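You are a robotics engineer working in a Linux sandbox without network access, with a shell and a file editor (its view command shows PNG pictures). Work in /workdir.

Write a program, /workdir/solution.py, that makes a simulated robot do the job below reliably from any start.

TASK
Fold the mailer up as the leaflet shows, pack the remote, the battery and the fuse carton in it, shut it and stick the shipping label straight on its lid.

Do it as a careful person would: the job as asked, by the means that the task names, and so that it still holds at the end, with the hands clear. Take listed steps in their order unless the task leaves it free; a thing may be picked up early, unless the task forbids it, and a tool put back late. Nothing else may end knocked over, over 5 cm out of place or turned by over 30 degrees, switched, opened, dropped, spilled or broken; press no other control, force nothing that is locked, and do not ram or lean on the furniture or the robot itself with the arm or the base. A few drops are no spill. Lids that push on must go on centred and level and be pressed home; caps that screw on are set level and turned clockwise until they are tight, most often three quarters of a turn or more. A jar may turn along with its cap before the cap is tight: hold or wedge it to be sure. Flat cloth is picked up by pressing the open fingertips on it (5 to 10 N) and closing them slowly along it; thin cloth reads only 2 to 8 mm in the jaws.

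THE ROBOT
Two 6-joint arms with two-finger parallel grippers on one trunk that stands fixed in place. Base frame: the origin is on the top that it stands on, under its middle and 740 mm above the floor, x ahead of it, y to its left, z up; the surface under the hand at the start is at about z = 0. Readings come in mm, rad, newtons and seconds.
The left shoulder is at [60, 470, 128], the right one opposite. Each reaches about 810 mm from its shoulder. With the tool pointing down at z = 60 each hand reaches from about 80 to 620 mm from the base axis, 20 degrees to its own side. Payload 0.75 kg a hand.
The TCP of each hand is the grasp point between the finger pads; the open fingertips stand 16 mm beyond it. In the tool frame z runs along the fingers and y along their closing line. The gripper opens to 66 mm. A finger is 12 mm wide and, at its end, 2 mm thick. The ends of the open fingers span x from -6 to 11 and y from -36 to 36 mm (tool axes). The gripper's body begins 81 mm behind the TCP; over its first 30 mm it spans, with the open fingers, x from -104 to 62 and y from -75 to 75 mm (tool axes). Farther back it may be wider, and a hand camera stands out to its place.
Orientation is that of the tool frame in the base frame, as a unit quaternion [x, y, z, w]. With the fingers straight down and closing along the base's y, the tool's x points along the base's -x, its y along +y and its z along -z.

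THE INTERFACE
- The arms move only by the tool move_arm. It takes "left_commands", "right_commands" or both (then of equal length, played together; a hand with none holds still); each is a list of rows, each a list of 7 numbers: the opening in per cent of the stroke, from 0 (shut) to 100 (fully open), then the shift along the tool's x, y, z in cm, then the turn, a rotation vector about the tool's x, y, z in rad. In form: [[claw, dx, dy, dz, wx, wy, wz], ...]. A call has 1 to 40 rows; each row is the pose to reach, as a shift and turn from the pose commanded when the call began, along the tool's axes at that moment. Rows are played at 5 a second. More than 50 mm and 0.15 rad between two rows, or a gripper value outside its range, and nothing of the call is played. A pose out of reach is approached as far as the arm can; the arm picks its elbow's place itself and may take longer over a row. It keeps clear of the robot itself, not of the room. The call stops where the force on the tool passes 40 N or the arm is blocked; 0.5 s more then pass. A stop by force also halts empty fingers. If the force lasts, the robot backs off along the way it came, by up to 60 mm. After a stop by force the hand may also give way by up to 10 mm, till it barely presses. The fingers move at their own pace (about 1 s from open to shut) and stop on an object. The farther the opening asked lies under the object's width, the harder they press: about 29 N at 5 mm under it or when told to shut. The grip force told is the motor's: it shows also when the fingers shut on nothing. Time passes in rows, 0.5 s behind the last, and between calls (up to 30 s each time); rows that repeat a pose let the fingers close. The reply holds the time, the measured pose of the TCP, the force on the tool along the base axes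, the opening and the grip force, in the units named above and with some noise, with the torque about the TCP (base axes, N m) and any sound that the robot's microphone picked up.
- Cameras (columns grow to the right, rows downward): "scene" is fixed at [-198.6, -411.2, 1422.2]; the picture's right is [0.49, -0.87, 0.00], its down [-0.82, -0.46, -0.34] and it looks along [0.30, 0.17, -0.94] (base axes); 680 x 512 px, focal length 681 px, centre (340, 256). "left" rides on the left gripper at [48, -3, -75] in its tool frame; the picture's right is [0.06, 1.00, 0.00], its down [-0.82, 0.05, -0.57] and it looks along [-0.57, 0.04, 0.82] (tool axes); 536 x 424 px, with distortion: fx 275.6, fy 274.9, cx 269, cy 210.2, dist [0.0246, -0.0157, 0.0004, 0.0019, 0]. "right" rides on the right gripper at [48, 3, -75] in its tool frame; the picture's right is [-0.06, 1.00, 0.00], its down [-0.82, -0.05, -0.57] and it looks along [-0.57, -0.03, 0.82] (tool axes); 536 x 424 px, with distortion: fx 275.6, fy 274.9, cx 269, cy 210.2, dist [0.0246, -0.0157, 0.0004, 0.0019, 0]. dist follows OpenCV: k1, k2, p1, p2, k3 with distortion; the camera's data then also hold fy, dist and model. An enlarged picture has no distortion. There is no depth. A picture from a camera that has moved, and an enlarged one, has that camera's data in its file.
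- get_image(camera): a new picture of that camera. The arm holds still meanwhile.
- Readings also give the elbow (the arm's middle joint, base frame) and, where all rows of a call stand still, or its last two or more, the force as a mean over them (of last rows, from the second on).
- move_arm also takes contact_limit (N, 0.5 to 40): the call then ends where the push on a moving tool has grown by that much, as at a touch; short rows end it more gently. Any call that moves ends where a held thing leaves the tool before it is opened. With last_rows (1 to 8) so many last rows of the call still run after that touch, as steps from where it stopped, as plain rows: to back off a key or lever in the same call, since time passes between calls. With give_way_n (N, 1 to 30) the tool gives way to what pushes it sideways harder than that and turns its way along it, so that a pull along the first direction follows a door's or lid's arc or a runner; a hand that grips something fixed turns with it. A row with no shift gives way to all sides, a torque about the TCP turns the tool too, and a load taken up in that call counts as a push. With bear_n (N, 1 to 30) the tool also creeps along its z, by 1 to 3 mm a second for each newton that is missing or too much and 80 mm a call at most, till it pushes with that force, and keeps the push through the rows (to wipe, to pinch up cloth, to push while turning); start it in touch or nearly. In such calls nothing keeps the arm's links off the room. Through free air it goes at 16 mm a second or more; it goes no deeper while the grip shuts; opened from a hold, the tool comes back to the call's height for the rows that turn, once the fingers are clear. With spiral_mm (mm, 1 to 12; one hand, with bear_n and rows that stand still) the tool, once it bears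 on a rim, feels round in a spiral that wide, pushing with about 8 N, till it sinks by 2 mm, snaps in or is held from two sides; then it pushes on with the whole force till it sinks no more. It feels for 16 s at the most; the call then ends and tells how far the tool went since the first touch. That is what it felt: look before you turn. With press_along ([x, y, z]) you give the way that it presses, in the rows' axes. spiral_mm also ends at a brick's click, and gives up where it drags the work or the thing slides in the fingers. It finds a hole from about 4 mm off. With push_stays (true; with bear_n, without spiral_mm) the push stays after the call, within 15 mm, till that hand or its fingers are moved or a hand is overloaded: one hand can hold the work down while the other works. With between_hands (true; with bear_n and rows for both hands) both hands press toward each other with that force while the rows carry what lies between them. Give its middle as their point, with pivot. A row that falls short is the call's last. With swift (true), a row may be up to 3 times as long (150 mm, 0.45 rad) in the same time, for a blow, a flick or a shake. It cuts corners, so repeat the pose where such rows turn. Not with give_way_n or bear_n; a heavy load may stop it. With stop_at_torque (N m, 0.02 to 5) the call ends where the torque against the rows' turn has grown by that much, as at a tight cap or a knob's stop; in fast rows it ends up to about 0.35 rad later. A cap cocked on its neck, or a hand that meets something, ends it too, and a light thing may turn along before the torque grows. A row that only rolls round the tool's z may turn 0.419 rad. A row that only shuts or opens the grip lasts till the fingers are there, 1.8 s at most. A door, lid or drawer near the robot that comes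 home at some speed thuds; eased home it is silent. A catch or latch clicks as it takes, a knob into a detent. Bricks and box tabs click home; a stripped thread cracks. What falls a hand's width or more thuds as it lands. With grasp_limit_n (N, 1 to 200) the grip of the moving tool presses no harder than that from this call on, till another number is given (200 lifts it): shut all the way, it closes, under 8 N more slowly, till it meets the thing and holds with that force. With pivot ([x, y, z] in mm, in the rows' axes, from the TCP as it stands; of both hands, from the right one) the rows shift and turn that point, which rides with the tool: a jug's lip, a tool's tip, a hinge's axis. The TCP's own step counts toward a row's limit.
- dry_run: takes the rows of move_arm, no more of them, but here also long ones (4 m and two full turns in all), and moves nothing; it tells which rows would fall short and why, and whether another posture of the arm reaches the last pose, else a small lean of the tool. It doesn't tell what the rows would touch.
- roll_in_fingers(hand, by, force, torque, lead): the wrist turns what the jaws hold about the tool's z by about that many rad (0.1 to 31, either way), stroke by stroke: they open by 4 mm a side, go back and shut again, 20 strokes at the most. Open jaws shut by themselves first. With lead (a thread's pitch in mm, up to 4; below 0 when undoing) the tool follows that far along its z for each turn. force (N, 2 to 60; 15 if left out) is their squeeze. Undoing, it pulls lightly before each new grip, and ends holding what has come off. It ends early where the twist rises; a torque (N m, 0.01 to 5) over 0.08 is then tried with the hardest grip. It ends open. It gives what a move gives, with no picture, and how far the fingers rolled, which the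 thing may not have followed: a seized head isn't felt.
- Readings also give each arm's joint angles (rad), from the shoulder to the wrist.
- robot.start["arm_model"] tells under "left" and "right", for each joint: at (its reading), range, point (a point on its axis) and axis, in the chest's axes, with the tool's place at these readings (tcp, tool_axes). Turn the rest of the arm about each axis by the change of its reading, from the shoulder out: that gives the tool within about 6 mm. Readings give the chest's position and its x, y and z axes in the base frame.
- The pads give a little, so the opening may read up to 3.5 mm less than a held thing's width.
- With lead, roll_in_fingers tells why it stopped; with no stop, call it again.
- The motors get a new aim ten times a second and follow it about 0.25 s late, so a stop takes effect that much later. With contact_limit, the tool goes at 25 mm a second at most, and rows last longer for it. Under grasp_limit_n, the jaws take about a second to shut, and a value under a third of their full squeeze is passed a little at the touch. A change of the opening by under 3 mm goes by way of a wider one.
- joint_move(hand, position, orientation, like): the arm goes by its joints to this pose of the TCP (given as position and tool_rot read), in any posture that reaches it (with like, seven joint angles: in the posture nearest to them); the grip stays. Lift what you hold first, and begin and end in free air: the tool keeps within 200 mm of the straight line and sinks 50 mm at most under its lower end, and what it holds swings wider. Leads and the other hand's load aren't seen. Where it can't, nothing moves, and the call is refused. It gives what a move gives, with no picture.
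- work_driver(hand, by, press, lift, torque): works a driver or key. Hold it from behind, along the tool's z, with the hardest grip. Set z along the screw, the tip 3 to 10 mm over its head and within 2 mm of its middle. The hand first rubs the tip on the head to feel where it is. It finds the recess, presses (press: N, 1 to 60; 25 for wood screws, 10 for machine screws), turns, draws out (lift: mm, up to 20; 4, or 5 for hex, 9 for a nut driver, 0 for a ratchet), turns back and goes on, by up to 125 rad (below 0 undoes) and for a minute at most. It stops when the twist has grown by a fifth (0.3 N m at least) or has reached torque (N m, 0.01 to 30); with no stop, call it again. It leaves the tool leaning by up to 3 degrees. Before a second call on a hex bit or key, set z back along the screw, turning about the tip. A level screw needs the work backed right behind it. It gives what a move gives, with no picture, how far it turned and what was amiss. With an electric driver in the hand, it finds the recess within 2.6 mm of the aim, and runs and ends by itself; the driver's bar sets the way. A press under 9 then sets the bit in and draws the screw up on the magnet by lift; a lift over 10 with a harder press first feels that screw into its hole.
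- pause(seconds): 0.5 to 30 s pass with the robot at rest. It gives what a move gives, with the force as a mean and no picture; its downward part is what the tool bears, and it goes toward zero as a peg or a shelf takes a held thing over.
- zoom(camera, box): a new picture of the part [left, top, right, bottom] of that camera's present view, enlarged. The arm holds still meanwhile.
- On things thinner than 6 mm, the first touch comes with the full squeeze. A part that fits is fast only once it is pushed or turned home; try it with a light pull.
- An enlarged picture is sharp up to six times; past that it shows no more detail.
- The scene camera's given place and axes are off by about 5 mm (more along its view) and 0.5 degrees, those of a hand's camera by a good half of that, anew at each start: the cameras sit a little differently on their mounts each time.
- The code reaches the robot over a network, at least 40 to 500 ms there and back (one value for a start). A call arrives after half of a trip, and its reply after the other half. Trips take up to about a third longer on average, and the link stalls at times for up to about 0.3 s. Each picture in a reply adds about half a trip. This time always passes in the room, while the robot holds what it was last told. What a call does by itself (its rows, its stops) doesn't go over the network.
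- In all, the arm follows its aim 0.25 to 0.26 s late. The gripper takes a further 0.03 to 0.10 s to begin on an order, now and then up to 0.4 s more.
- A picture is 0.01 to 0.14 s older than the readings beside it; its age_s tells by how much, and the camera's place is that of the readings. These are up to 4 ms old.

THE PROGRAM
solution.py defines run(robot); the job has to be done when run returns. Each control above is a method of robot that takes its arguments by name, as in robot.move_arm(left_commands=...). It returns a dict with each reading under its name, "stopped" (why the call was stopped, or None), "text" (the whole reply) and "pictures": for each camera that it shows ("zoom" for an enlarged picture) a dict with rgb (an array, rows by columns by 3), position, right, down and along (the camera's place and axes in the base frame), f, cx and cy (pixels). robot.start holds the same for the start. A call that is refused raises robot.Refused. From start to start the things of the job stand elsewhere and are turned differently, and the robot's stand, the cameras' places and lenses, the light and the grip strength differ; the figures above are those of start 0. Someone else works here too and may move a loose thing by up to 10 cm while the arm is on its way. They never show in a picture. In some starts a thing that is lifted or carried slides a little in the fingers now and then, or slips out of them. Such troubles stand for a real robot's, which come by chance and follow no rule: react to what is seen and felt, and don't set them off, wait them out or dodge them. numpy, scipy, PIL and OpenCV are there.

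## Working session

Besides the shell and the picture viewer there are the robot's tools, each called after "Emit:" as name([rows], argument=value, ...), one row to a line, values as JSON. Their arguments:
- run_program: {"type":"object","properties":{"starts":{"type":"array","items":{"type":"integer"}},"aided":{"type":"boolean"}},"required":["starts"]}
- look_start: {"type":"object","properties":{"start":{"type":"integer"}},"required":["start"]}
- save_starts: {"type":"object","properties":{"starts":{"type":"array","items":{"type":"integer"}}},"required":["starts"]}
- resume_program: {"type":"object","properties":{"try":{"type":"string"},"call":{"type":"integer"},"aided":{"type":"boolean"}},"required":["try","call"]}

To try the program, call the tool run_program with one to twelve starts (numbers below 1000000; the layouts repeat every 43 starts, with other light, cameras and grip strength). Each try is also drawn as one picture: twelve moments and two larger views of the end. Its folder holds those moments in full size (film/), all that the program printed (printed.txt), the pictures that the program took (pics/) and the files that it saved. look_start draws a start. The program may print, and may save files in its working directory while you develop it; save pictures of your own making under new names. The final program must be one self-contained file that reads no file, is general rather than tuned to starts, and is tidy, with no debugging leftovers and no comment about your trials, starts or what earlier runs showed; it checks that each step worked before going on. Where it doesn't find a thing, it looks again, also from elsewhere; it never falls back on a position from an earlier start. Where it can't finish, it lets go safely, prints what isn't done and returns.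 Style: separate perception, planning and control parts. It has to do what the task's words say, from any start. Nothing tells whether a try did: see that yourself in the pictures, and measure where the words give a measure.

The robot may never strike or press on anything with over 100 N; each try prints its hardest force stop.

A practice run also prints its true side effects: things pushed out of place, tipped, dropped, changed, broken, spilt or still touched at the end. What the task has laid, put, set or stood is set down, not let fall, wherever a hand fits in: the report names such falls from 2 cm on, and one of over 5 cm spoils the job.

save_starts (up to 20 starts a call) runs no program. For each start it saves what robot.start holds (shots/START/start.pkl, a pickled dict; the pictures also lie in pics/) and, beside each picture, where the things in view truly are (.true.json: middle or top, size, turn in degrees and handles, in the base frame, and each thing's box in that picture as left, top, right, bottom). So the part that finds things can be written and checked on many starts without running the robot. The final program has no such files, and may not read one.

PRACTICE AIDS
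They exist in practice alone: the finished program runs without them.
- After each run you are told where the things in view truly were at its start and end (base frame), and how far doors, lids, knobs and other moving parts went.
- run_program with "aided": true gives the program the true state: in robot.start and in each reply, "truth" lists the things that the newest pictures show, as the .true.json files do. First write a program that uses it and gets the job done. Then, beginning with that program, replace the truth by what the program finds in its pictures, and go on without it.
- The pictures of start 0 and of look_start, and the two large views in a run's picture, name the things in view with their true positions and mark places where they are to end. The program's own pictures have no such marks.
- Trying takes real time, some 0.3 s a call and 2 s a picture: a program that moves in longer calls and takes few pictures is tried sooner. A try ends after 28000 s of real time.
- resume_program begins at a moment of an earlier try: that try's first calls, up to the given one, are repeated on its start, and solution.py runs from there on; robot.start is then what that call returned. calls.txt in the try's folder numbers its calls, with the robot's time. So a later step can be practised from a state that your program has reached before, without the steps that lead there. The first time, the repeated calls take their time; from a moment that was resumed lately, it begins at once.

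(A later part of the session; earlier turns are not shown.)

```bash
cd /workdir; cat src/30_planning.py
```

```text
# ======================================================================
# Planning: ways for the hands, and the room that they need
# ======================================================================
JOINT_LOW, JOINT_HIGH = vec(-3.0, -1.7, -3.0, -2.95, 0.2, -2.95), vec(3.0, 1.2, 2.95, 2.95, 2.15, 2.95)
REACH = 600
AMPLE = 14  # mm to spare beyond which more is no better
FAST = 235
DOWN = np.diag([1., -1, -1])
MIRROR = vec(-1, 1, 1)


class Way:
    """A point on a hand's way: its frame, the opening in mm, and the force in N to push with."""

    def __init__(self, frame, opening, push=(0, 0, 0)):
        self.frame, self.opening, self.push = frame, opening, vec(*push)

    def but(self, up=0, opening=None, push=(0, 0, 0)):
        return Way(self.frame.shifted(UP * up), self.opening if opening is None else opening, push)

    def placed(self, frame):
        return Way(frame @ self.frame, self.opening, frame.R @ self.push)

    def on_side_of(self, hand):
        if hand == 'right':
            return self
        return Way(Frame(self.frame.p * MIRROR, MIRROR[:, None] * self.frame.R * (1, -1, 1)), self.opening, self.push * MIRROR)

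    def points(self):
        return self.frame(np.concatenate([GRIPPER_WIRE, *both_fingers(FINGER_WIRE, self.opening)]))


def hand_axes(lean, camera):
    """The axes of a hand that leans toward (x, y) by so many degrees, with its camera on the side of this bearing."""
    return rot(vec(-lean[1], lean[0], 0) * DEG) @ rot_z(camera * DEG) @ DOWN


def way(point, lean=(0, 0), camera=0, opening=0, finger=(0, 0), push=(0, 0, 0)):
    """The way that puts the middle of the fingertips at a point, or else the tip that lies toward `finger`."""
    R = hand_axes(lean, camera)
    return Way(Frame(vec(*point) - R[:, 1] * np.sign(R[:2, 1] @ finger) * opening / 2, R), opening, push)


HOME = way((230, 15, 250), (10, 0), 0, STROKE)
BESIDE = way((170, -70, 150), (10, -4), 0, 40)


class Plan:
    """A step's moves in the mailer's frame. The worker's and the helper's ways each have +u on their own side."""

    def __init__(self, hand, done=()):
        self.hand, self.moves, self.result, self.done = hand, [], {}, set(done)
        self.worker = self.helper = self.pin = HOME

    def go(self, worker=(), helper=(), brace=0, **how):
        """Adds a move. With `brace`, the helper leans against that share of the worker's push."""
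        if brace:
            helper = [self.pin.but(push=self.pin.push + brace * w.push * (1, -1, 0)) for w in worker]
        self.worker, self.helper = [self.worker, *worker][-1], [self.helper, *helper][-1]
        ways = {hand: [w.on_side_of(hand) for w in ways]
                for hand, ways in ((self.hand, worker), (OTHER[self.hand], helper)) if ways}
        self.moves.append((ways, how))

    def hold(self, spot, force):
        """The helper, from above this spot, pins it down."""
        self.pin = spot.but(push=spot.push - UP * force)
        self.go(helper=[spot.but(12)], learn=0.4)
        self.go(helper=[spot.but(push=self.pin.push * share) for share in (0, 0.5, 1)], speed=50, within=9)

    def leave(self, worker=(), helper=()):
        self.go([*worker, HOME], [*helper, HOME], speed=FAST)

    def expect(self, angles):
        self.result.update(as_seen_by(self.hand, angles))

    def ways(self):
        return {hand: [w for ways, _ in self.moves for w in ways.get(hand, ())] for hand in HANDS}


def pose_of(frame):
    return vec(*frame.p[:2], frame.yaw)


def carried(points, poses):
    """The points as each pose (x, y, yaw) on the table carries them."""
    flat = (points[:, 0] + 1j * points[:, 1]) * np.exp(1j * poses[:, 2:]) + poses[:, :1] + 1j * poses[:, 1:2]
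    return np.stack(np.broadcast_arrays(flat.real, flat.imag, points[:, 2]), -1)


def undersides(points, cell=12):
    """Of the points over each small square of the table, the lowest."""
    points = points[points[:, 2].argsort()]
    return points[np.unique((points[:, :2] // cell) @ (1, 1000), return_index=True)[1]]


def swept(ways):
    return undersides(np.concatenate([w.points() for some in ways.values() for w in some]))


def reach_slack(ways, poses=np.zeros((1, 3))):
    """For each pose of the ways' frame, about how many mm the arms have to spare in reach and joint range."""
    slack = np.full(len(poses), np.inf)
    for hand, some in ways.items():
        frames = [w.frame @ Frame(-TIP) for w in some]
        tcp = Frame(carried(np.array([f.p for f in frames]), poses), rot_z(poses[:, 2:]) @ np.array([f.R for f in frames]))
        q, wrist = inverse(hand, tcp), tcp.p - tcp.R[..., 2] * WRIST_TO_TCP - SHOULDER[hand]
        slack = np.min([slack, REACH - np.linalg.norm(wrist, axis=-1).max(1),
                        150 * np.minimum(q - JOINT_LOW, JOINT_HIGH - q).min((1, 2))], 0)
    return slack


class Room:
    """What stands on the table: for each thing its height and every place's distance from it."""
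    MARGIN = 12

    def __init__(self, things=()):
        self.things = dict(things)

    def adding(self, name, covered, height):
        outside, inside = (cv2.distanceTransform(mask.astype('u1'), cv2.DIST_L2, 5) for mask in (~covered, covered))
        return Room({**self.things, name: (height, (np.minimum(outside, 1000) - inside) * MAP_STEP)})

    def without(self, *names):
        return Room({name: thing for name, thing in self.things.items() if name not in names})

    def only(self, *names):
        return Room({name: self.things[name] for name in names if name in self.things})

    def gaps(self, points):
        cells = np.moveaxis(map_cells(points), -1, 0)[::-1]
        gaps = np.full(points.shape[:-1], 500.0)
        for height, distance in self.things.values():
            near = points[..., 2] < height + 60
            found = map_coordinates(distance, cells[:, near], order=1, mode='nearest')
            gaps[near] = np.minimum(gaps[near], np.maximum(found, points[near][:, 2] - height))
        return gaps

    def slack(self, ways, poses=np.zeros((1, 3)), also=np.zeros((0, 3))):
        """For each pose of the ways' frame, the mm to spare for the arms, and for further points that go along."""
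        gaps = self.gaps(carried(undersides(np.r_[swept(ways), also]), poses)).min(1)
        return np.minimum(gaps - self.MARGIN, reach_slack(ways, poses))


def fixtures(clear, mailer, items, label):
    """The room without the loose things: whatever is neither clear table nor one of them counts as tall."""
    known = clear | map_area(mailer.frame(SLABS['blank'].points), 25) | map_area(feeder_outline(label), 40) | map_discs(BASES, 175)
    for name, frame in items.items():
        known |= map_area(frame(rectangle(ITEMS[name])), 30)
    tall = cv2.morphologyEx((~known).astype('u1'), cv2.MORPH_OPEN, np.ones((7, 7))) > 0
    room = Room().adding('tall', tall | map_discs([MAST], 50), 1000)
    for name, radius, height in (('plates', 112, 25), ('bases', 100, 200), ('upper arms', 68, 380)):
        room = room.adding(name, map_discs(BASES, radius), height)
    return room


def furnish(room, items, label):
    room = room.adding('feeder', map_area(feeder_outline(label)) | map_area(label(rectangle(LABEL))), FEEDER[2])
    for name, frame in items.items():
        room = room.adding(name, map_area(frame(rectangle(ITEMS[name]))), ITEMS[name][2])
    return room


# ---- Where the mailer should stand, and how it gets there
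BEST_STATION = vec(300, 0, -90 * DEG)
STATIONS = BEST_STATION + corners(np.arange(-60, 61, 15), np.arange(-165, 166, 15), np.arange(-35, 36, 7) * DEG)


def coming_steps(mailer, count=9):
    """For each of the next steps, the ways to choose from, and points on the mailer as it should be by then."""
    for later in range(count):
        plans = next_plans(mailer)
        if later and next_step(mailer)[0] is break_side:
            del plans[1:]
        if plans:
            yield [plan.ways() for plan in plans], mailer.points()
            mailer = mailer.changed(None, plans[0].result, plans[0].done)


def best_station(room, steps):
    """The pose with room for the first of the steps and, as far as can be, for those after it."""
    poses = STATIONS
    score = -np.linalg.norm((poses - BEST_STATION) * (1, 1, 300), axis=1) / 40
    for later, (choices, points) in enumerate(steps):
        slack = np.minimum(np.max([room.slack(ways, poses, points) for ways in choices], 0), AMPLE)
        if later:
            score += 0.8 ** later * (np.maximum(slack, 0) + 20 * (slack > 3))
        else:
            good = slack > slack.max() - 8
            poses, score = poses[good], (score + 2 * slack)[good]
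    return poses[score.argmax()]


def slide_path(room, mailer, goal):
    """Poses that take the mailer to the goal, well clear of what is fixed and if possible of the items."""
    start, middle = pose_of(mailer.frame), vec(0, 50, 0)
    points = undersides(mailer.points(), 20) - middle
    fixed, loose = room.without(*ITEMS), room.only(*ITEMS)
    turn, tries = wrap(goal[2] - start[2]), []
    for by in [turn] + [turn - np.sign(turn) * 2 * np.pi] * int(abs(turn) > 2):
        ends = np.array([start, (*goal[:2], start[2] + by)])
        ends[:, :2] = carried(middle[None], ends)[:, 0, :2]
        share = np.linspace(0, 1, 12 + int(abs(by) * 9))
        waves = np.sin(np.pi * share[:, None] * np.arange(1, 6))

        def path(x):
            return np.linspace(*ends, len(share)) + waves @ x.reshape(-1, 3) / (1, 1, 250)

        def misfit(x):
            moved = carried(points, path(x))
            return np.r_[np.maximum(30 - fixed.gaps(moved).min(1), 0), 0.1 * np.maximum(30 - loose.gaps(moved).min(1), 0),
                         0.2 * (np.diff(path(x), axis=0) * (1, 1, 250)).ravel()]

        fit = least_squares(misfit, np.zeros(15), x_scale=30, max_nfev=20)
        tries.append((fit.cost, path(fit.x)))
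    poses = min(tries, key=lambda t: t[0])[1]
    return np.c_[carried(-middle[None], poses)[:, 0, :2], poses[:, 2]]


# Inner corners of the flat mailer: where a fingertip is set down, and where it then lodges.
NOOKS = {'behind': ((164, 75, 0), (153.5, 64.5, 0)), 'before': ((164, -75, 0), (153.5, -64.5, 0)),
         'tuck': ((101, 254, 0), (90, 246, 0)), 'thumb': ((0, -137, 0), (0, -123, 0))}
NOOK_PAIRS = [('behind', 'before'), ('tuck', 'before'), ('behind', 'thumb'), ('tuck', 'thumb')]


def arms_apart(tips):
    """For rows of places of both hands, how far each is from the other arm, seen from above."""
    gaps = []
    for hand in HANDS:
        arm, to = ((tips[h] - SHOULDER[hand])[:, :2] for h in (hand, OTHER[hand]))
        share = np.clip((arm * to).sum(1) / (arm * arm).sum(1), 0, 1)
        gaps.append(np.linalg.norm(to - arm * share[:, None], axis=1))
    return np.min(gaps, 0)


def run_length(slack):
    """The last index up to which there is room, and the least slack till then."""
    end = np.argmax(np.r_[slack, -1] < 0) - 1
    return end, slack[:end + 1].min(initial=AMPLE)


def nook_posture(room, hand, track):
    """The axes in which a hand can follow a nook farthest, and its slack along the track."""
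    options = []
    x, y, _ = SHOULDER[hand] - track[:12, 1].mean(0)
    # A fingertip that is pushed outward over the table digs in when it is near its shoulder.
    outward = (track[:, 1] - SHOULDER[hand])[:, :2] @ (1, 1j)
    heading = np.diff(np.r_[track[:1, 0], track[:, 1]], axis=0)[:, :2] @ (1, 1j)
    glide = np.abs(outward) - 305 * np.cos(np.angle(heading / outward))
    for lean, veer, camera in product((16, 5), (0, -35, 35), (90, -90)):
        bearing = np.arctan2(y, x) / DEG + veer
        tip = way((0, 0, 0), rot_z(bearing * DEG)[:2, 0] * lean, bearing + camera)
        slack = np.min([glide, *(room.slack({hand: [tip]}, track[:, lodged]) for lodged in (0, 1))], 0)
        options.append((run_length(slack), tip.frame.R, slack))
    return max(options, key=lambda option: option[0])[1:]


def cage(room, path):
    """How far along the path two fingertips in facing nooks can take the flat mailer, and the moves for that."""
    tracks = {(nook, s): carried(np.array(NOOKS[nook]) * (s, 1, 1), path) for nook, s in product(NOOKS, (1, -1))}
    postures = {(hand, nook): nook_posture(room, hand, tracks[nook]) for hand, nook in product(HANDS, tracks)}

    def merit(nooks):
        apart = arms_apart({hand: tracks[nook][:, 1] for hand, nook in nooks.items()})
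        return run_length(np.min([apart - 195, *(postures[pair][1] for pair in nooks.items())], 0))

    def tip(hand, i, lodged, push=(0, 0, 0)):
        return Way(Frame(tracks[nooks[hand]][i, lodged], postures[hand, nooks[hand]][0]), 0, push)

    def entering(hand):
        outside, lodged = tracks[nooks[hand]][0]
        drag = 4.3 * unit(lodged - outside) - 5 * UP
        return ([tip(hand, 0, 0).but(up) for up in (7, 3, 1)] + [tip(hand, 0, 0, -3 * UP)]
                + [tip(hand, 0, 0, drag), tip(hand, 0, 1, drag), pressing(hand, 0)])

    def pressing(hand, i):
        own, other = (tracks[nooks[h]][:, 1] for h in (hand, OTHER[hand]))
        return tip(hand, i, 1, 3.5 * unit(other[i] - own[i]) + 4.7 * unit(np.gradient(own, axis=0)[i]) * (0 < i < end) - 5 * UP)

    nooks = max((dict(zip(hands, zip(pair, (s, -s)))) for pair, s, hands in product(NOOK_PAIRS, (1, -1), (HANDS, HANDS[::-1]))), key=merit)
    end = merit(nooks)[0]
    return end, [({hand: [tip(hand, 0, 0).but(130)] for hand in HANDS}, dict(speed=FAST, learn=0.5, by_joints=True)),
                 ({hand: [tip(hand, 0, 0).but(16)] for hand in HANDS}, dict(speed=FAST, learn=0.4)),
                 ({hand: entering(hand) for hand in HANDS}, dict(speed=35)),
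                 ({hand: [pressing(hand, i) for i in range(1, end + 1)] for hand in HANDS}, dict(speed=90)),
                 ({hand: [tip(hand, end, 1).but(up) for up in (0, 3, 8, 130)] for hand in HANDS}, {})]


def tow(room, mailer, path):
    """The path's end, and the moves that take the mailer there by its standing front wall."""
    options = []
    for hand in HANDS:
        def grip(i, angle, up, opening):
            return wall_grip(angle, 40).but(up, opening).on_side_of(hand).placed(on_table(*path[i]))

        front, aside = mailer.angles['front'], BESIDE.on_side_of(hand)
        moves = [([aside.placed(mailer.frame), grip(0, front, 45, 40), grip(0, front, 0, 40)], dict(speed=FAST, learn=0.3)),
                 ([grip(0, 88, 0, 20)], {}), ([grip(0, 88, 0, 0)], {}),
                 ([grip(i, 88, 1, 0) for i in range(len(path))], dict(speed=80, turn=0.25)),
                 ([grip(-1, 88, 0, 30)], {}), ([grip(-1, 88, 45, 30), aside.placed(on_table(*path[-1]))], dict(speed=FAST))]
        options.append((room.slack({hand: [w for ways, _ in moves for w in ways]})[0], [({hand: ways}, how) for ways, how in moves]))
    return len(path) - 1, max(options, key=lambda option: option[0])[1]
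```

```bash
cd /workdir; cat src/36_handling.py
```

```text
# ---- Looking round, and handling the items and the label
SURVEY = [way((250, -150, 260), (5, 0), -90, STROKE), way((165, 0, 165), (25, -20), -35, STROKE), HOME,
          way((160, 40, 160), (15, 15), 35, STROKE), way((270, 70, 270), (5, 0), 90, STROKE)]
CLOSE_SURVEY = [way((150, -30, 100), (20, -25), -35, STROKE), way((135, 40, 90), (3, -6), -6, STROKE),
                way((160, 130, 120), (15, 28), 35, STROKE), way((190, 20, 100), (31, 5), 0, STROKE), HOME]
WIDE_SURVEY = [way((u, v, 285), camera=camera, opening=STROKE)
               for u, v, camera in ((250, -150, -90), (420, 60, -90), (200, -120, 45), (270, 70, 90))]
FAR_LOOK, CLOSE_LOOK = 170, 90
HALF_TURN = on_table(0, 0, np.pi)


def near_shoulder(hand, goal, height):
    """A way on the line from the shoulder to the goal, close enough in for the arm to swing round freely."""
    out = (goal.frame.p - SHOULDER[hand])[:2]
    return Way(Frame((*(SHOULDER[hand][:2] + unit(out) * np.clip(np.linalg.norm(out), 270, 330)), height), goal.frame.R), goal.opening)


def with_mailer(room, mailer):
    points = mailer.frame(mailer.points())
    for name, low, high in (('walls', 12, 80), ('lid', 80, 260)):
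        some = points[(points[:, 2] > low) & (points[:, 2] <= high)]
        if len(some):
            room = room.adding(name, map_discs(some, 6), some[:, 2].max())
    return room


def item_grip(name, lean):
    return way((0, 0, 6), (0, -lean), 90, ITEMS[name][0] + 16)


def spare(room, hand, ways):
    """The mm to spare for a hand that may come close to things."""
    return min(room.gaps(swept({hand: ways})).min() - 3, reach_slack({hand: ways})[0])


def best_item_grip(room, name, item, ready=None):
    """The hand for an item, the item's frame turned to suit it, its lean, and the mm to spare. A ready hand is favoured."""
    def merit(option):
        hand, frame, lean, slack = option
        return (min(slack, 16) + min(slack, 60) / 30 - lean / 3 - np.linalg.norm(item.p - SHOULDER[hand]) / 100
                + 7 * (hand == ready and frame is item))

    return max(((hand, frame, lean, spare(room.without(name), hand, [item_grip(name, lean).but(up).placed(frame) for up in (0, 40)]))
                for hand, frame, lean in product(HANDS, (item, item @ HALF_TURN), (10, 19))), key=merit)


def nudges(room, name, item):
    """Pushes that bring an item toward where it can be gripped, as (merit, hand, ways, its frame by then), the best first."""
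    options, others = [], room.without(name)
    for quarter, length in product(range(4), (60, 110)):
        along = (item.R @ rot_z(quarter * np.pi / 2))[:, 0]
        pushed = item.shifted(length * along)
        gain = min(best_item_grip(room, name, pushed)[3], 30) - length / 10
        free = others.gaps(pushed(along_edges(rectangle(ITEMS[name]), 10)[0])).min()
        for hand, lean, camera, aside in product(HANDS, (-20, 5, 22, 38), (90, -90), (0, -12, 12)):
            x, y, _ = SHOULDER[hand] - item.p
            start = item.p - along * ITEMS[name][quarter % 2] / 2 + 5 * UP + aside * np.cross(along, UP)
            ways = [way(start + along * by + UP * up, unit((x, y)) * lean, np.arctan2(y, x) / DEG + camera)
                    for by, up in ((-12 - abs(lean) / 2, 45), (-12 - abs(lean) / 2, 0), (length - 5, 0), (length - 15, 45))]
            slack = spare(others, hand, ways)
            options.append((gain + 3 * min(slack, free, 6) + min(slack, 25) - abs(lean) / 10 - abs(aside), hand, ways, pushed))
    return sorted(options, key=lambda option: -option[0])


def best_viewpoint(room, hand, point, height, camera):
    """A way from which the hand's camera sees the point clear of the fingers, turned as nearly as can be as asked."""
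    def viewpoint(bearing, lean):
        R = hand_axes(unit((SHOULDER[hand] - point)[:2]) * lean, bearing)
        return Way(Frame(point + R @ (0.1 * height + 12, 0, -height), R), STROKE)

    def merit(option):
        return min(room.slack({hand: [viewpoint(*option)]})[0], AMPLE) - abs(option[0] - camera) / 30 - abs(option[1]) / 10

    return viewpoint(*max(product(camera + np.arange(-180, 180, 30), (0, 15, 30, -15, -28)), key=merit))


def parking_place(room, name, hand, item, lean, wanted):
    """A frame for an item that is clear of the points where room is wanted, and can be got to in a straight line."""
    here = pose_of(item)
    poses = here + corners(np.arange(-300, 301, 20), np.arange(-300, 301, 20), np.arange(-60, 61, 30) * DEG)
    others, outline = room.without(name), along_edges(rectangle(ITEMS[name]), 20)[0]
    ways = {hand: [item_grip(name, lean)]}
    clear = Room().adding('wanted', map_discs(wanted, 12), 100).gaps(carried(outline, poses)).min(1)
    slack = [others.slack(ways, poses, outline), clear - 20]
    slack += [others.slack({hand: [item_grip(name, lean).but(40)]}, here + (poses - here) * share, outline + UP * 40) + 10
              for share in (0.25, 0.5, 0.75)]
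    score = np.minimum(np.min(slack, 0), 20) - np.linalg.norm((poses - here) * (1, 1, 40), axis=1) / 25
    return on_table(*poses[score.argmax()])


def packing_place(name, packed):
    """An item's frame in the box: as far as can be from those in it already, or on top of them if there is no room."""
    half = ITEMS[name][0] / 2
    places = np.arange(half - 75, 76 - half)
    spans = [frame(rectangle(ITEMS[other]))[:, 0] for other, frame in packed.items()]
    gaps = np.min([200 - places, *(np.maximum(span.min() - places, places - span.max()) - half for span in spans)], 0)
    return Frame((places[gaps.argmax()], 2, CARD + ITEMS[name][2] * (gaps.max() < 0)))


def packing_ways(name, hand, lean, place):
    """The ways into the box, down to the place, and out. Near a side wall the hand tilts, so that its fingers clear it."""
    (u, v, _), (width, length, _) = place.p, ITEMS[name]
    tilt = -np.sign(u) * np.interp(abs(u) + width / 2, (52, 75), (0, 18)) * DEG
    put = item_grip(name, lean).but(opening=width - 5).placed(place @ Frame(UP * (0.5 + abs(np.sin(tilt)) * width / 2), rot_y(tilt)))
    over = [Way(Frame(p, put.frame.R), put.opening) for p in ((0.6 * u, -55, 114), (0.6 * u, v, 104))]
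    way_in = [way((200, -70, 125), (5, -12), 90, put.opening).on_side_of(hand), *over]
    down = [put.placed(Frame((-0.3 * u, 0, 26))), put.but(8), put]
    # A long item goes against the back wall, to leave room for the tuck flap.
    down.append(put.placed(Frame((0, 7 * (length > 80), 0))))
    loose = down[-1].but(opening=width + 6).placed(Frame((9 * tilt, 0, 0)))
    return way_in, down, [w.but(opening=loose.opening) for w in (loose, down[0], *way_in[::-1])]


LABEL_SPOT = 15, 187, 0
LABEL_GRIPS = {(bend, s * skew, camera) for (bend, skew), s, camera in
               product(((75, 0), (70, 25), (60, 0), (55, 25), (52, 45), (50, 65), (35, 65)), (1, -1), (0, 180))}


def label_pinch(skew):
    """Where on the label the fingers pinch, turned so that the hand comes from -y."""
    return on_table(12 * np.sin(skew * DEG), FEEDER_LIP - 5 - 6 * abs(np.sin(skew * DEG)), skew * DEG)


def peel_label(bend, skew, camera):
    """Ways in the label's frame: to its free end, under it to bend it up and pinch it, and off the feeder."""
    lip = Frame((0, FEEDER_LIP, 0))
    pinch = lip @ Frame(R=rot_x(-bend * DEG)) @ lip.inverse() @ label_pinch(skew) @ way((0, 0, 0), (0, -90), camera).frame
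    touching = min(18 / np.tan((bend - 6.5) * DEG) - LABEL[1] / 2 - FEEDER_LIP, -10)

    def lower_tip(y, z, opening):
        return Way(pinch.shifted(vec(0, y, z) + rot_x(-bend * DEG) @ UP * opening / 2), opening)

    return ([lower_tip(-30, z, 60) for z in (60, -20)],
            [lower_tip(*spot) for spot in ((touching, -18, 60), (0.8 * touching, -11, 50), (0.45 * touching, -4, 40))]
            + [lower_tip(0, 0, opening) for opening in (30, 22, 14, 7, 0, 0)],
            [lower_tip(10, 21, 0), lower_tip(35, 76, 0)])


def show_label(hand, skew, camera):
    """The way that shows the held label to the other hand, and the frame in which the label should then be."""
    in_hand = (label_pinch(skew) @ way((0, 0, 0), (0, -90), camera).frame).inverse()
    ways = [way((20, 0, 170), (18, 0), bearing).on_side_of(hand) for bearing in (70, -70)]
    shown = min(ways, key=lambda w: (w.frame @ in_hand).R[0, 2] * SIDE[hand])
    return shown, shown.frame @ in_hand


def stick_label(plan, target, held_at, camera):
    """Holds the lid down, lets the label's far end touch, lays it back, draws the finger out and dabs it down."""
    s, free, sideways = SIDE[plan.hand], LABEL[1] / 2 - held_at.p[1], (target @ held_at).R[0, 1]
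    crossing = sideways * s > 0.2  # the worker comes from the helper's side
    pin = way((68, target.p[1] + 28 * crossing, target.p[2] - 1), (28, 36) if crossing else (40, 16), -90)
    # The label bends only across its length, however it is held.
    slope = (48 + 14 * abs(sideways)) * DEG
    R = rot_x(-slope) @ held_at.R @ hand_axes((0, -90), camera)
    lowest = 6 - min(np.concatenate(both_fingers(FINGER[:8], 0)) @ R[2])

    def lower_tip(z, ahead=0, opening=0):
        point = held_at.p * (1, 1, 0) + (0, z * np.tan(slope / 2) + ahead, z) + rot_x(-slope) @ UP * opening / 2
        return Way(target @ Frame(point, R), opening).on_side_of(plan.hand)

    def dab(u, v, up=0, force=0):
        return way(target((u, v, up)) * (s, 1, 1), (20, 0), 90, push=-UP * force)

    touching = free * np.sin(slope)
    plan.go([lower_tip(free + 45, -25)], [way((200, 0, 150), (25, 5), -90), pin.but(30)])
    plan.hold(pin, 14)
    plan.go([lower_tip(touching + 10, -5)], learn=0.4)
    plan.go([lower_tip(touching), lower_tip(0.6 * touching, 1.5), lower_tip(lowest, 4)], speed=40)
    plan.go([lower_tip(lowest, 4, opening) for opening in (8, 16, 24)]
            + [lower_tip(lowest + 3, -38, 24), lower_tip(lowest + 30, -60, 24)], speed=40)
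    plan.go([lower_tip(70, -80, 24), dab(0, 30, 60)], by_joints=True)
    plan.go([dab(0, 30, 12)], learn=0.3)
    plan.go([dab(u, v, *how) for v, u in product(np.linspace(34, -34, 8), (-15, 15))
             for how in ((7, 0), (0, 0), (-1, 7), (-1, 7), (7, 0))], speed=150)
    plan.leave([dab(15, -34, 40)], [pin, pin.but(30), way((200, 0, 150), (25, 5), -90)])


def clear_of_box(ways):
    return (np.abs(np.concatenate([w.frame(GRIPPER_WIRE) for w in ways])) - (99, 66, 75)).max(1).min()


def hands_apart(plan):
    """About the least gap between the hands at the ends of a plan's moves."""
    now, gaps = {hand: HOME.on_side_of(hand) for hand in HANDS}, []
    for ways, _ in plan.moves:
        now.update({hand: some[-1] for hand, some in ways.items()})
        gaps.append(np.linalg.norm(now['left'].points()[:, None] - now['right'].points(), axis=-1).min())
    return min(gaps)


def label_place(mailer):
    """The label's frame on the shut lid, in the mailer's frame."""
    return Frame(panel_frame('lid', mailer.angles)(LABEL_SPOT))


def label_plan(mailer, hand, grip, turns, slip=Frame()):
    plan, (_, skew, camera) = Plan(hand), grip
    stick_label(plan, label_place(mailer) @ on_table(0, 0, turns * np.pi), slip @ label_pinch(skew), camera)
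    return plan


def label_options(room, label, mailer, movable=False):
    """Ways to take the label and stick it on, as (merit, hand, grip, half turns on the lid), the best first."""
    options, around = [], with_mailer(room, mailer)
    for hand, grip in product(HANDS, LABEL_GRIPS):
        near, pinch, off = ([w.placed(label) for w in ways] for ways in peel_label(*grip))
        slack = min(around.without('feeder').slack({hand: near + pinch[-1:] + off})[0],
                    around.gaps(np.concatenate([w.frame(GRIPPER_WIRE) for w in near + pinch])).min() - 8)
        for turns in (0, 1) if slack > -30 else ():
            plan = label_plan(mailer, hand, grip, turns)
            laying = room.slack(plan.ways(), STATIONS[::37] if movable else pose_of(mailer.frame)[None]).max()
            least = min(slack, laying, hands_apart(plan) - 15, clear_of_box(plan.ways()[hand]), AMPLE)
            options.append((least - abs(grip[1]) / 8 - max(grip[0] - 60, 0) / 3 - 2 * turns, hand, grip, turns))
    return sorted(options, reverse=True)


def last_steps(room, mailer, items, label):
    """As coming_steps, for all that follows the folding: shutting, labelling and packing."""
    shut = mailer.changed(on_table(*BEST_STATION), {'back': 90, 'lid': 90, 'tuck': 90})
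    options = label_options(room, label, shut, movable=True)
    choices = [[label_plan(shut, *option[1:]).ways() for option in options if option[0] > options[0][0] - 2.5]]
    for name, item in items.items():
        hand, _, lean, _ = best_item_grip(room, name, item)
        choices.append([{hand: packing_ways(name, hand, lean, packing_place(name, {}))[0]}])
    steps = list(coming_steps(mailer.changed(done=['packed'])))
    return steps[:1] + [(some, mailer.points()) for some in choices if some] + steps[1:]
```

```bash
cd /workdir; cat src/33_steps.py
```

```text
# ---- The folds. Card springs back by nearly half, so each crease is taken far past its final angle and held there.
OUTER, RIM, INNER, WING = ('outer', 1), ('rim', 1), ('inner', 1), ('wing', 1)
LATCHED = {OUTER: 90, RIM: 87, INNER: 93, ('front ear', 1): 90, ('back ear', 1): 90}
# The least angles at which a fold counts as made.
WALL_UP, WALL_STILL_UP, EAR_IN, SIDE_UP, WING_IN, TUCK_BENT, TUCK_IN = 68, 56, 70, 78, 82, 48, 72
# Slopes of the lid, from lying flat behind the box.
LID_BACK, LID_DOWN, LID_LEVEL, LID_SHUT = 80, 152, 170, 177
BACKWARD = (0, -1)


def touch(panel, point, angles, force=(0, 0, 0), **hand):
    """The way to a point of a panel, with a push; both are given as for the panel lying flat."""
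    frame = panel_frame(panel, angles)
    return way(frame(point), push=frame.R @ force, **hand)


def wall_grip(angle, u):
    return touch('front', (u, -109, CARD / 2), {'front': angle}, lean=(8, 0))


def raise_front(plan, angles):
    """Pins the floor, pries the front wall's edge off the table by friction, then gets under it and folds it over."""
    pin, edge = way((-50, 32, 2.5), (30, 30), -90), vec(50, -129.5, 0)
    pry = dict(lean=(0, -10), opening=STROKE, finger=BACKWARD)

    def under(angle, force=0, opening=STROKE):
        return touch('front', (50, -115, 0), {'front': angle}, UP * force, lean=(0, -22), opening=opening, finger=BACKWARD)

    plan.go([way((50, -138, 100), **pry)], [way((110, 20, 110), (20, 22), -90), pin.but(45)], speed=FAST)
    plan.hold(pin, 27)
    if angles['front'] < 14:
        plan.go([way(edge + (0, -6, z), **pry) for z in (20, 10)], learn=0.4)
        plan.go([way(edge + (0, v, 0), push=(0, force, -5), **pry) for v, force in ((-6, 0), (0, 0), (1, 18))], brace=0.4, speed=30)
        plan.go([touch('front', edge + (0, 1, 0.2), {'front': a}, (0, 18, 4.5 * min(1, a / 12)), **pry)
                 for a in (1.4, 5, *np.linspace(10, 55, 6))], brace=0.4, speed=50)
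        plan.go([touch('front', edge - (0, 14, 0), {'front': 55}, **pry)], brace=0.4, speed=80)
    plan.go([way((50, -138, z), (0, -22), 0, STROKE, BACKWARD) for z in (55, 6)])
    plan.go([under(6)] + [under(a, min(5.5, a / 10), np.interp(a, (60, 100), (66, 36))) for a in np.linspace(25, 140, 7)]
            + [under(149, 6.5, 34)], brace=0.5, speed=80, wait=6)
    plan.go([under(a, 0, 40) for a in (128, 110, 93, 75)], brace=0.5)
    plan.expect({'front': 84})
    plan.leave([plan.worker.but(50)], [pin, pin.but(95), way((130, 20, 150), (20, 22), -90)])


def raise_back(plan, angles):
    """Breaks the back crease by lifting the floor at the front wall, then folds wall and lid over by a wing."""
    pin, side_pin = way((60, 100, 2.5), (30, 5), -90), way((222, 10, 2.5), (22, 0), 0, STROKE)
    hook = dict(lean=(22, 18), camera=-20, opening=STROKE, finger=(0.34, 0.94))

    def grip(lift, opening, out=48):
        hinge = Frame((0, 59, CARD / 2), rot_x(-lift * DEG))
        point = hinge(panel_frame('front', angles)((45, -59 - out, CARD / 2)) - hinge.p)
        return way(point, (8, angles['front'] - 90 + lift), 0, opening, push=UP * min(lift / 6, 2.3))

    def under(angle, force=0):
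        return touch(WING, (100, 215, 0), {'back': angle}, UP * force, **hook)

    if angles['back'] < 12:
        plan.go([grip(0, 40, 110), grip(0, 40)], [pin.but(110), pin.but(25)], speed=FAST)
        plan.hold(pin, 20)
        plan.go([grip(0, 0)])
        plan.go([grip(a, 0) for a in (10, 20, 32, 45)], speed=80, wait=1.5)
        plan.go([grip(30, 0), grip(20, 0).but()])
        plan.go(helper=[pin, pin.but(4), pin.but(40), side_pin.but(70)])
        plan.go([grip(10, 0).but(), grip(0, 0)], speed=60)
        plan.hold(side_pin, 25)
        plan.go([grip(0, 40)])
        plan.go([grip(0, 40, 100)])
    else:
        plan.go(helper=[side_pin.but(100)], speed=FAST)
        plan.hold(side_pin, 25)
        plan.go([way((200, 200, 130), **hook)])
    start = max(angles['back'] - 12, 8)
    plan.go([way((125, 215, 115), **hook), way((110, 246, 95), **hook), way((110, 246, 15), **hook)])
    plan.go([under(start)] + [under(a, min(2, a / 25)) for a in np.linspace(start + 17, 151, 10)], brace=0.5, speed=120, wait=6)
    plan.go([under(a) for a in (135, 115, 95, 75)], brace=0.5)
    plan.expect({'back': 82})
    plan.leave([way((195, 105, 190), **hook)], [side_pin, side_pin.but(30)])


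def fold_ears(plan, angles):
    """Pins the floor, with the hand keeping the lid back, and pushes this side's ears in with shut fingers."""
    pin, aside = way((40, 25, 2.5), (10, 10), 90), way((190, -20, 130), (22, -5), 60)
    over, low = way((45, -15, 100), (10, -5), 90), way((40, -8, 25), (10, 0), 90)
    between = way((185, -10, 110), (30, 0), 10)
    plan.go([between] * 3, [aside, over, low], speed=FAST)
    plan.hold(pin, 25)
    for wall, end, postures in (('back', 1, ((40, 30, 28), (0, -7, -8), (20, 37, 40))),
                                ('front', -1, ((0, 19, 27), (-25, -16, -2), (0, 50, 42)))):
        ear = wall + ' ear', 1

        def behind(angle, out=None, height=20 + 4 * end, force=0):
            point = (95 + (out or np.interp(angle, (0, 60), (50, 43))), end * (59 + height), -4)
            *lean, camera = (np.interp(angle, (0, 50, 90), some) for some in postures)
            slope = 64 if wall == 'back' else np.interp(angle, (0, 20, 90, 120), (angles[wall], 82, 80, 68))
            return touch(ear, point, {ear: angle, wall: slope}, UP * force, lean=lean, camera=camera)

        if angles[ear] < EAR_IN:
            start = min(angles[ear], 40) - 28
            plan.go([behind(start + 50, 80, 88), behind(start, 72, 88), behind(start, 58, 70), behind(start, 54)], learn=0.3)
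            plan.go([behind(a, force=2.3 * (a > 10)) for a in np.linspace(start + 28, 142, 9)], brace=0.5, speed=70, wait=3)
            plan.go([behind(a) for a in (125, 106, 86, 65)] + [behind(50, 65, 40), behind(40, 75, 88)], brace=0.5, speed=100)
            plan.expect({ear: 85, wall: min(angles[wall], 70)})
    plan.done.add(('ears', plan.hand))
    plan.leave([between] * 4, [pin, low, over, aside])


def under_side(outer, curl, u, force=0, v=0):
    return touch(INNER, (u, v, 0), {OUTER: outer, RIM: curl / 2, INNER: curl / 2}, UP * force,
                 lean=(22, -8 * min(1, outer / 45)), camera=90, opening=STROKE, finger=(1, 0))


def break_side(plan, angles):
    """The helper lifts the mailer by its front wall, so that the worker gets under the side and bends it up."""
    def grip(up, opening, force=0):
        return wall_grip(88, 26).but(up, opening, -UP * force)

    found = wall_grip(angles['front'], 26)
    plan.go([way((256, -25, z), (20, 0), 90, STROKE, (1, 0)) for z in (130, 70, 8)],
            [BESIDE, found.but(50, 40), found.but(0, 40)], speed=FAST)
    for helper, speed in ((grip(0, 25), 160), (grip(0, 0), 160), (grip(30, 0), 60)):
        plan.go(helper=[helper], speed=speed)
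    plan.go([under_side(4, 0, 238, v=-25)], speed=60)
    plan.go([under_side(a, 5, u, force, -25) for a, u, force in ((15, 234, 1), (30, 230, 1.5), (45, 228, 1.5), (60, 228, 1.5))],
            [grip(15, 0), grip(0, 0, 6), grip(0, 0, 7)], speed=70, wait=0.5)
    plan.go([under_side(40, 0, 228), under_side(16, 0, 234), under_side(14, 0, 262)], [grip(0, 0)])
    plan.go(helper=[grip(0, 30)])
    plan.expect({OUTER: 24, 'front': 84})
    plan.leave([plan.worker.but(60)], [grip(50, 30), BESIDE])


def pull_upright(plan, role, wall, start):
    """One hand pinches a wall's ear and draws it down, so that the wall stands square. Gives the ways to let go."""
    ear, end = (wall + ' ear', 1), 1 if wall == 'back' else -1

    def grip(angle, opening, turned=87):
        return touch(ear, (138, end * 89, CARD / 2), {wall: angle, ear: turned},
                     lean=(1, -15 + end * (83 - angle)), camera=90 + end * (90 - turned), opening=opening)

    plan.go(**{role: [grip(max(start, 80), 34, 82).but(62), grip(start, 34, 82)]})
    plan.go(**{role: [grip(start, 0, 82)]})
    plan.go(**{role: [grip((start + 90) / 2, 0), grip(90.5, 0).but(push=-3 * UP)]}, speed=40)
    return [grip(90, 12), grip(90, 26), grip(88, 26), grip(85, 26).but(62)]


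def astride(finger, u, z, lean, opening, inward=0, down=4):
    """A way with the fingers closing across a side wall, given by the outer tip (1), the inner (-1) or their middle."""
    return way((u, -2, z), (lean, -9), 88, opening, (finger, 0), (-inward, 0, -down))


OFF_SIDE = way((190, -20, 130), (15, -10), 80)


def raise_side(plan, angles):
    """Pins the floor, raises this side and bends its inner wall over the ears, to end astride the outer wall."""
    pin, outer, curl = way((50, -5, 2.5), (8, -5), 90), angles[OUTER], angles[RIM] + angles[INNER]
    if curl > 62:
        rise = [touch(OUTER, (163, -2, -7), {OUTER: a}, lean=np.interp(a, (40, 80), (34, 20)) * vec(1, 0), camera=88,
                      opening=STROKE, finger=(1, 0)) for a in np.linspace(outer - 5, 78, 4)]
        entry = [Way(rise[0].frame.shifted(by), STROKE) for by in ((45, 0, 95), (25, 0, 35), (0, 0, 0))]
    else:
        entry = [under_side(outer - 10, curl - 6, u) for u in (262, 234)]
        entry.insert(0, entry[0].but(max(130 - entry[0].frame.p[2], 0)))
        rise = [under_side(a, curl + 5, u, 1.4) for a, u in ((30, 230), (45, 226), (60, 222), (75, 220)) if a > outer]
        rise += [astride(1, *spot) for spot in ((98, 121, 22, 40, 2, 0), (78, 116, 22, 34, 3, 1), (61, 106, 22, 34, 3, 3),
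                                                (53, 90, 22, 30, 2), (52, 80, 22, 30, 1))[int(max(curl, 0) / 20):]]
        # The inner finger takes over from the outer one.
        rise += [astride(1, 52, 80, 22, 20, 1), astride(1, 52, 80, 20, 8, 1), astride(-1, 46, 84, 10, 8, 1)]
        rise += [astride(-1, 50, 94, 6, opening, 1, 3) for opening in (8, 18, 28, 38, 48, 58, 66)]
    plan.go([OFF_SIDE.but(opening=34)], [OFF_SIDE, pin.but(98)], speed=FAST)
    plan.hold(pin, 25)
    for wall in ('front', 'back'):
        if angles[wall] < 77 and curl <= 62:
            plan.go(pull_upright(plan, 'worker', wall, angles[wall]))
    plan.go(entry[:2], speed=FAST)
    plan.go(entry[2:] + rise, brace=0.5, speed=85)
    plan.go([astride(-1, 52, 80, 20, 66), astride(-1, 50, 78, 19, 56)], brace=0.5, speed=60)
    plan.go(helper=[pin, pin.but(6), way((70, -8, 90), (8, -8), 90)] + [OFF_SIDE] * int(angles['outer', -1] > SIDE_UP))


def latch_side(plan):
    """Pinches the double wall and rocks it, bearing down, till the tabs click in; then presses the rim home."""
    plan.go([astride(0, 95, 27, 4, 0)])
    plan.go([astride(0, 95, 27, 4, 0, down=force) for force in (14, 24)])
    plan.go([astride(0, 95, 27, -12, 0, down=24)], turn=0.3, till_clicks=2)
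    for z in (25, 23, 21):
        plan.go([astride(0, 95, z, lean, 0, down=24) for lean in (7, -12)], turn=0.4, till_clicks=2)
    plan.go([astride(0, 95, 25, -5, 18, down=0)])
    plan.go([astride(0, 95, z, 2, 30, down=0) for z in (25, 92)])
    rim = way((93, -18, 74), (11, -6))
    plan.go([rim.but(14)], learn=0.3)
    plan.go([rim.but(1), rim.but(push=-UP * 15), rim.but(push=-UP * 27)], speed=40, wait=0.4)
    plan.go([rim.but(1), rim.but(30)])


def roll_side(plan, angles):
    """Rolls this side over the ears and latches it. The ears fit under the rim only while their walls stand square."""
    way_out = []
    if angles[OUTER] > SIDE_UP:
        plan.go([OFF_SIDE.but(opening=44)] + [astride(0, 88, z, 4, 44, down=0) for z in (100, 27)], learn=0.3)
    else:
        raise_side(plan, angles)
        if angles['outer', -1] <= SIDE_UP:
            plan.go(helper=pull_upright(plan, 'helper', 'front', np.clip(angles['front'], 78, 85)))
            way_out = pull_upright(plan, 'helper', 'back', 78) + [OFF_SIDE]
        plan.go([astride(-1, *spot) for spot in ((50, 70, 18, 52), (52, 62, 13, 48), (54, 54, 8, 45), (57, 46, 4, 42), (59, 36, 2, 40))], speed=50)
    plan.go([astride(-1, *spot) for spot in ((65, 29, 2, 34), (73, 26, 2, 26), (81, 26, 3, 18), (88, 27, 4, 12))], speed=50)
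    latch_side(plan)
    plan.expect({**LATCHED, 'front': 86, 'back': 85})
    plan.done.add(('latched', plan.hand))
    plan.leave(helper=way_out)


def hold_box(plan, worker, force=26):
    """The helper pins the box, by the floor or once packed by a rim, while the worker comes near. Gives its way back."""
    if 'packed' in plan.done:
        pin = way((93, -10, 73), (47, 9), -90, push=(-4, 0, 0))
        near = [way((200, -20, 140), (25, 8), -90), way((125, -10, 97), (47, 9), -90)]
    else:
        pin = way((5, -13, 2.5), (2, -8), 90)
        near = [way((190, -65, 130), (15, -8), 90), way((15, -65, 100), (2, -8), 90), pin.but(92)]
    plan.go(worker, near, speed=FAST)
    plan.hold(pin, force)
    return [pin.but(), pin.but(15), *near[::-1]]


def fold_wing(plan, angles):
    """Pushes this side's wing in with one finger and pinches it against the lid."""
    def behind(angle, opening=STROKE, out=47, force=0):
        give = np.interp(angle, (60, 115), (1, 0)) * (force > 0)  # back wall and lid bend forward under the push
        bent = {'back': angles['back'] + (91 - angles['back']) * give, 'lid': angles['lid'] + 12 * give, WING: angle}
        return touch(WING, (87.2 + out, np.interp(angle, (60, 115), (184, 194)), 0), bent, UP * force,
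                     lean=(55, 8), opening=opening, finger=BACKWARD)

    start, between = angles[WING], way((220, 10, 150), (25, 8), 0, STROKE)
    way_back = hold_box(plan, [between, behind(min(start + 30, 45), out=110)])
    plan.go([behind(start - 25, out=90), behind(start - 25, out=54)], learn=0.3)
    plan.go([behind(a, force=3.5 * (a > start)) for a in np.linspace(start, 115, 7)], brace=0.5, speed=70)
    plan.go([behind(a, 48 * np.sin(a * DEG) + 5 + (160 - a) * 0.3) for a in np.linspace(125, 160, 5)], speed=50, wait=1.5)
    plan.go([behind(140, 50), behind(120), behind(100), behind(80), behind(60, out=70), behind(40, out=110)], brace=0.5, speed=110)
    plan.expect({WING: 91})
    plan.leave([between], way_back)


def lean_lid(plan, angles):
    """Bends the lid back, so that its wings leave the way into the box free."""
    def on_flap(slope, force=0, u=55):
        return touch('tuck', (u, 268, CARD + 1), {'back': 84, 'lid': slope - 84}, -UP * force, lean=(20, -14))

    start = angles['back'] + angles['lid']
    way_back = hold_box(plan, [on_flap(start + 10, u=u).but(up) for u, up in ((150, 25), (150, 25), (55, 8))])
    plan.go([on_flap(slope, 2) for slope in np.linspace(start, 40, 5)], brace=0.5, speed=100, wait=1)
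    plan.go([on_flap(slope) for slope in (55, 70, 86)], brace=0.5)
    plan.expect({'back': 86, 'lid': -16})
    plan.leave([on_flap(86, u=150).but(25)], way_back)


def on_tuck(rise, tuck, out, lean, force=0, back=90, u=-45):
    """The way to the tuck flap's outer face, for the lid standing `rise` degrees above level."""
    return touch('tuck', (u, 244.5 + out, -1), {'back': back, 'lid': 180 - back - rise, 'tuck': tuck}, UP * force, lean=lean)


def crease_lid(plan, angles):
    """Lays the lid down and bends the tuck flap over the front wall and then on by its edge."""
    def on_edge(rise, tuck, lean, ahead=0):
        edge = panel_frame('tuck', {'back': 90, 'lid': 90 - rise, 'tuck': tuck})((-45, 309.3, 0))
        return way(edge - (0, 22 * np.tan((27 + lean) * DEG) + 1.5 + ahead, 22), (32, lean), push=vec(0, 3.5, -1) * (not ahead))

    start, bent = 180 - angles['back'] - angles['lid'], angles['tuck']
    behind = [on_tuck(start + 9, bent, 50, (38, 12), 0, angles['back'], u) for u in (140, 15)]
    way_back = hold_box(plan, [way((220, 80, 220), (25, 10)), *behind])
    plan.go([on_tuck(rise, bent, np.interp(rise, (0, 90), (42, 50)), (32 + rise / 15, rise / 4 - 10), 2, u=min(rise * 0.66 - 45, 15))
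             for rise in (110, 100, 90, 80, 70, 60, 48, 36, 24, 12, 2) if rise < start + 5], brace=1, speed=80)
    plan.go([on_tuck(rise, max(tuck, bent), 48, (32, -12), 6) for rise, tuck in ((2, 20), (3, 40), (5, 60))], brace=1, speed=50, wait=1.5)
    plan.go([on_tuck(rise, tuck, 48, (32, -5)) for rise, tuck in ((4, 35), (15, 25), (30, 22), (42, 20))], brace=1, speed=120)
    plan.go([on_edge(50, 20, 0, 25), on_edge(34, 28, 8, 20)], brace=1, speed=120)
    plan.go([on_edge(*stage) for stage in ((34, 34, 8), (38, 55, 5), (44, 75, 0), (50, 95, -5), (56, 114, -8))], brace=1, speed=45, wait=1.5)
    plan.go([on_edge(52, 90, -8, 1), on_edge(47, 66, -8, 1), on_edge(47, 60, -10, 20)], brace=1, speed=100)
    plan.expect({'lid': 45, 'tuck': 61})
    plan.leave([way((130, -115, 160), (25, -8))], way_back)


def tuck_in(plan, angles):
    """Folds the tuck flap under and lowers the lid till the flap is behind the front wall."""
    start, bent = 180 - angles['back'] - angles['lid'], angles['tuck']
    way_back = hold_box(plan, [on_tuck(start, bent - 25, 50, (32, -10), 0, angles['back'], u) for u in (120, -45)])
    plan.go([on_tuck(rise, tuck, 50, (30, np.interp(tuck - rise, (30, 85), (-10, -24))), (tuck - bent) / 10, 84)
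             for rise, tuck in ((start, bent), (47, 85), (46, 103), (44, 117), (34, 118), (25, 112))], brace=1, speed=45)
    plan.go([on_tuck(23, 85, 42, (32, -22), 0, 88), way((-20, -95, 110), (20, -15))], brace=1)
    plan.expect({'lid': 80, 'tuck': 95})
    plan.leave([way((120, -95, 170), (15, -10))], way_back)


def press_lid(plan, angles):
    """Pushes the lid home."""
    def on_lid(rise, force=0):
        return touch('lid', (0, 229.5, -1), {'back': 86, 'lid': 94 - rise}, UP * force, lean=(15, 0))

    start = 180 - angles['back'] - angles['lid']
    way_back = hold_box(plan, [on_lid(start + 12).but(20), on_lid(start + 8)], 20)
    plan.go([on_lid(rise) for rise in np.linspace(start, 3, 3)], speed=60)
    plan.go([on_lid(-1, 10)], wait=2)
    plan.expect({'lid': 181 - angles['back'], 'tuck': 84})
    plan.leave([on_lid(0), on_lid(0).but(50)], way_back)


def next_step(mailer):
    """The leaflet's first step that is still to do and the hands that may do it; None when it is time to pack or to label."""
    angles = mailer.angles
    open_sides = [hand for hand in HANDS if ('latched', hand) not in mailer.done]
    for wall, step in (('front', raise_front), ('back', raise_back)):
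        ears_out = max(angles[wall + ' ear', s] for s in (1, -1)) < 30
        if len(open_sides) == 2 and ears_out and angles[wall] < WALL_UP:
            return step, HANDS
    for hand in open_sides:
        least = EAR_IN - 12 * (('ears', hand) in mailer.done)
        if min(angles[ear, SIDE[hand]] for ear in ('front ear', 'back ear')) < least and angles['outer', SIDE[hand]] < 14:
            return fold_ears, [hand]
    if open_sides:
        raised = [hand for hand in open_sides if angles['outer', SIDE[hand]] >= 14]
        return (roll_side, raised) if raised else (break_side, open_sides)
    for hand in HANDS:
        if angles['wing', SIDE[hand]] < WING_IN and angles['lid'] < 30:
            return fold_wing, [hand]
    slope = angles['back'] + angles['lid']
    if 'packed' not in mailer.done:
        return (lean_lid, HANDS) if slope > LID_BACK else (None, ())
    # A lid that stays level hides its flap, and would spring up if that were not in.
    if slope < LID_DOWN or (slope < LID_LEVEL and angles['tuck'] < TUCK_IN):
        return (tuck_in if angles['tuck'] > TUCK_BENT else crease_lid), HANDS
    return (press_lid, HANDS) if slope < LID_SHUT else (None, ())


def next_plans(mailer):
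    step, hands = next_step(mailer)
    plans = [Plan(hand, mailer.done) for hand in hands]
    for plan in plans:
        step(plan, as_seen_by(plan.hand, mailer.angles))
    return plans
```

```bash
cd /workdir; cat tools/mv.sh; cut -c1-220 runs/040_start198/out.txt | tail -40
```

```text
#!/bin/bash
# mv.sh run_start from to [parts regex]
awk -v a=$2 -v b=$3 '/^#/{n=substr($1,2)+0; if(n>=a&&n<=b)print}' /workdir/runs/$1/moves.txt | python3 -c "
import sys,re
for l in sys.stdin:
    a,b=l.split('|'); a=re.sub(r'-?\d+\.\d*',lambda m:str(round(float(m[0]))),a); a=re.sub(r' \d+s \w*:',' :',a).replace(' ]',']')
    print(a.strip(),'|',*re.findall(r'\[.*\] \S+',b.replace(',','')),*re.findall(r'\b(?:${4:-[a-zA-Z]+})-?\d+',b))"
  slide to [315. 165. -83.]
  #179 saw fuse carton err(-1,1,-0.0)
  #181 saw fuse carton err(-1,1,-0.0)
  park fuse carton (241,492,86.9)
  #199 436s (315,165,-82.7) d(0,0,0.3) F86
  by right slack 13
  #213 480s (315,165,-82.6) d(-0,-0,0.2) F74 B64 beR78 feR84
@213 break_side
  by right slack 12
  #225 504s (315,170,-81.1) d(-4,0,1.5) F86 oR25 rR2
@225 roll_side
  slide to [285.   0. -90.]
  #234 523s (288,0,-89.2) d(-0,3,0.8) 
  by right slack 16
   >> 257 ['heard: click, click']
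  #266 588s (286,-1,-88.8) d(2,-2,0.4) B85 oR90 rR87 iR93 beR90 feR90 feL78
@266 break_side
  by left slack 19
  #278 612s (288,-3,-89.6) d(2,2,-0.7) F89 oL25
@278 roll_side
  by left slack 20
   >> 286 ['stopped in row 7 (left hand): the force on the tool passed its limit at 40 N (the readings are from after the stop); the commanded pose is now the mea']
  #290 645s (293,-19,-88.1) d(16,5,1.5) F89 oL49 rL11 iL38 beL87 feL91 ERR(1,-0,-0.0) rL-34 iL36
@290 roll_side
  by left slack 8
   >> 299 ['stopped in row 3 (left hand): the force on the tool passed its limit at 47 N (the readings are from after the stop); the commanded pose is now the mea']
  #303 678s (300,-41,-86.1) d(23,7,2.0) F89 oL50 rL13 iL42 beL87 feL88 ERR(1,-1,0.1) rL-37 iL41
@303 roll_side
  slide to [ 255.   15. -111.]
  #312 696s (254,15,-110.7) d(-0,-1,0.3)  ERR(0,0,0.0) rL-37 iL39
  #315 700s (254,15,-110.7) d(1,0,-0.0) beL83 ERR(1,0,0.0) rL-38 iL41
  by left slack 12
   >> 324 ['stopped in row 2 (left hand): the force on the tool passed its limit at 42 N (the readings are from after the stop); the commanded pose is now the mea']
  #328 730s (255,-5,-111.1) d(18,8,-0.3) F89 oL50 rL7 iL62 beL85 ERR(2,-0,0.2) rL-52 iL55
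@328 roll_side
  slide to [285.   0. -90.]
  #337 749s (284,-1,-90.1) d(1,-1,-0.1) oL47 rL21 iL44 ERR(1,-1,0.1) rL-35 iL38
  by left slack 11
  GET CLEAR None
END 753s real 1522s F88 B85 T-17 oR90 rR82 iR98 beR90 feR90 oL47 rL56 iL6 beL82 feL85 wL10 | rem[-304 -321    8] 7 t0 bat[-165 -253    8] -81 t0 fus[-490  -43    8] 177 t0 shi[ 315 -167   75] 23 t0
```

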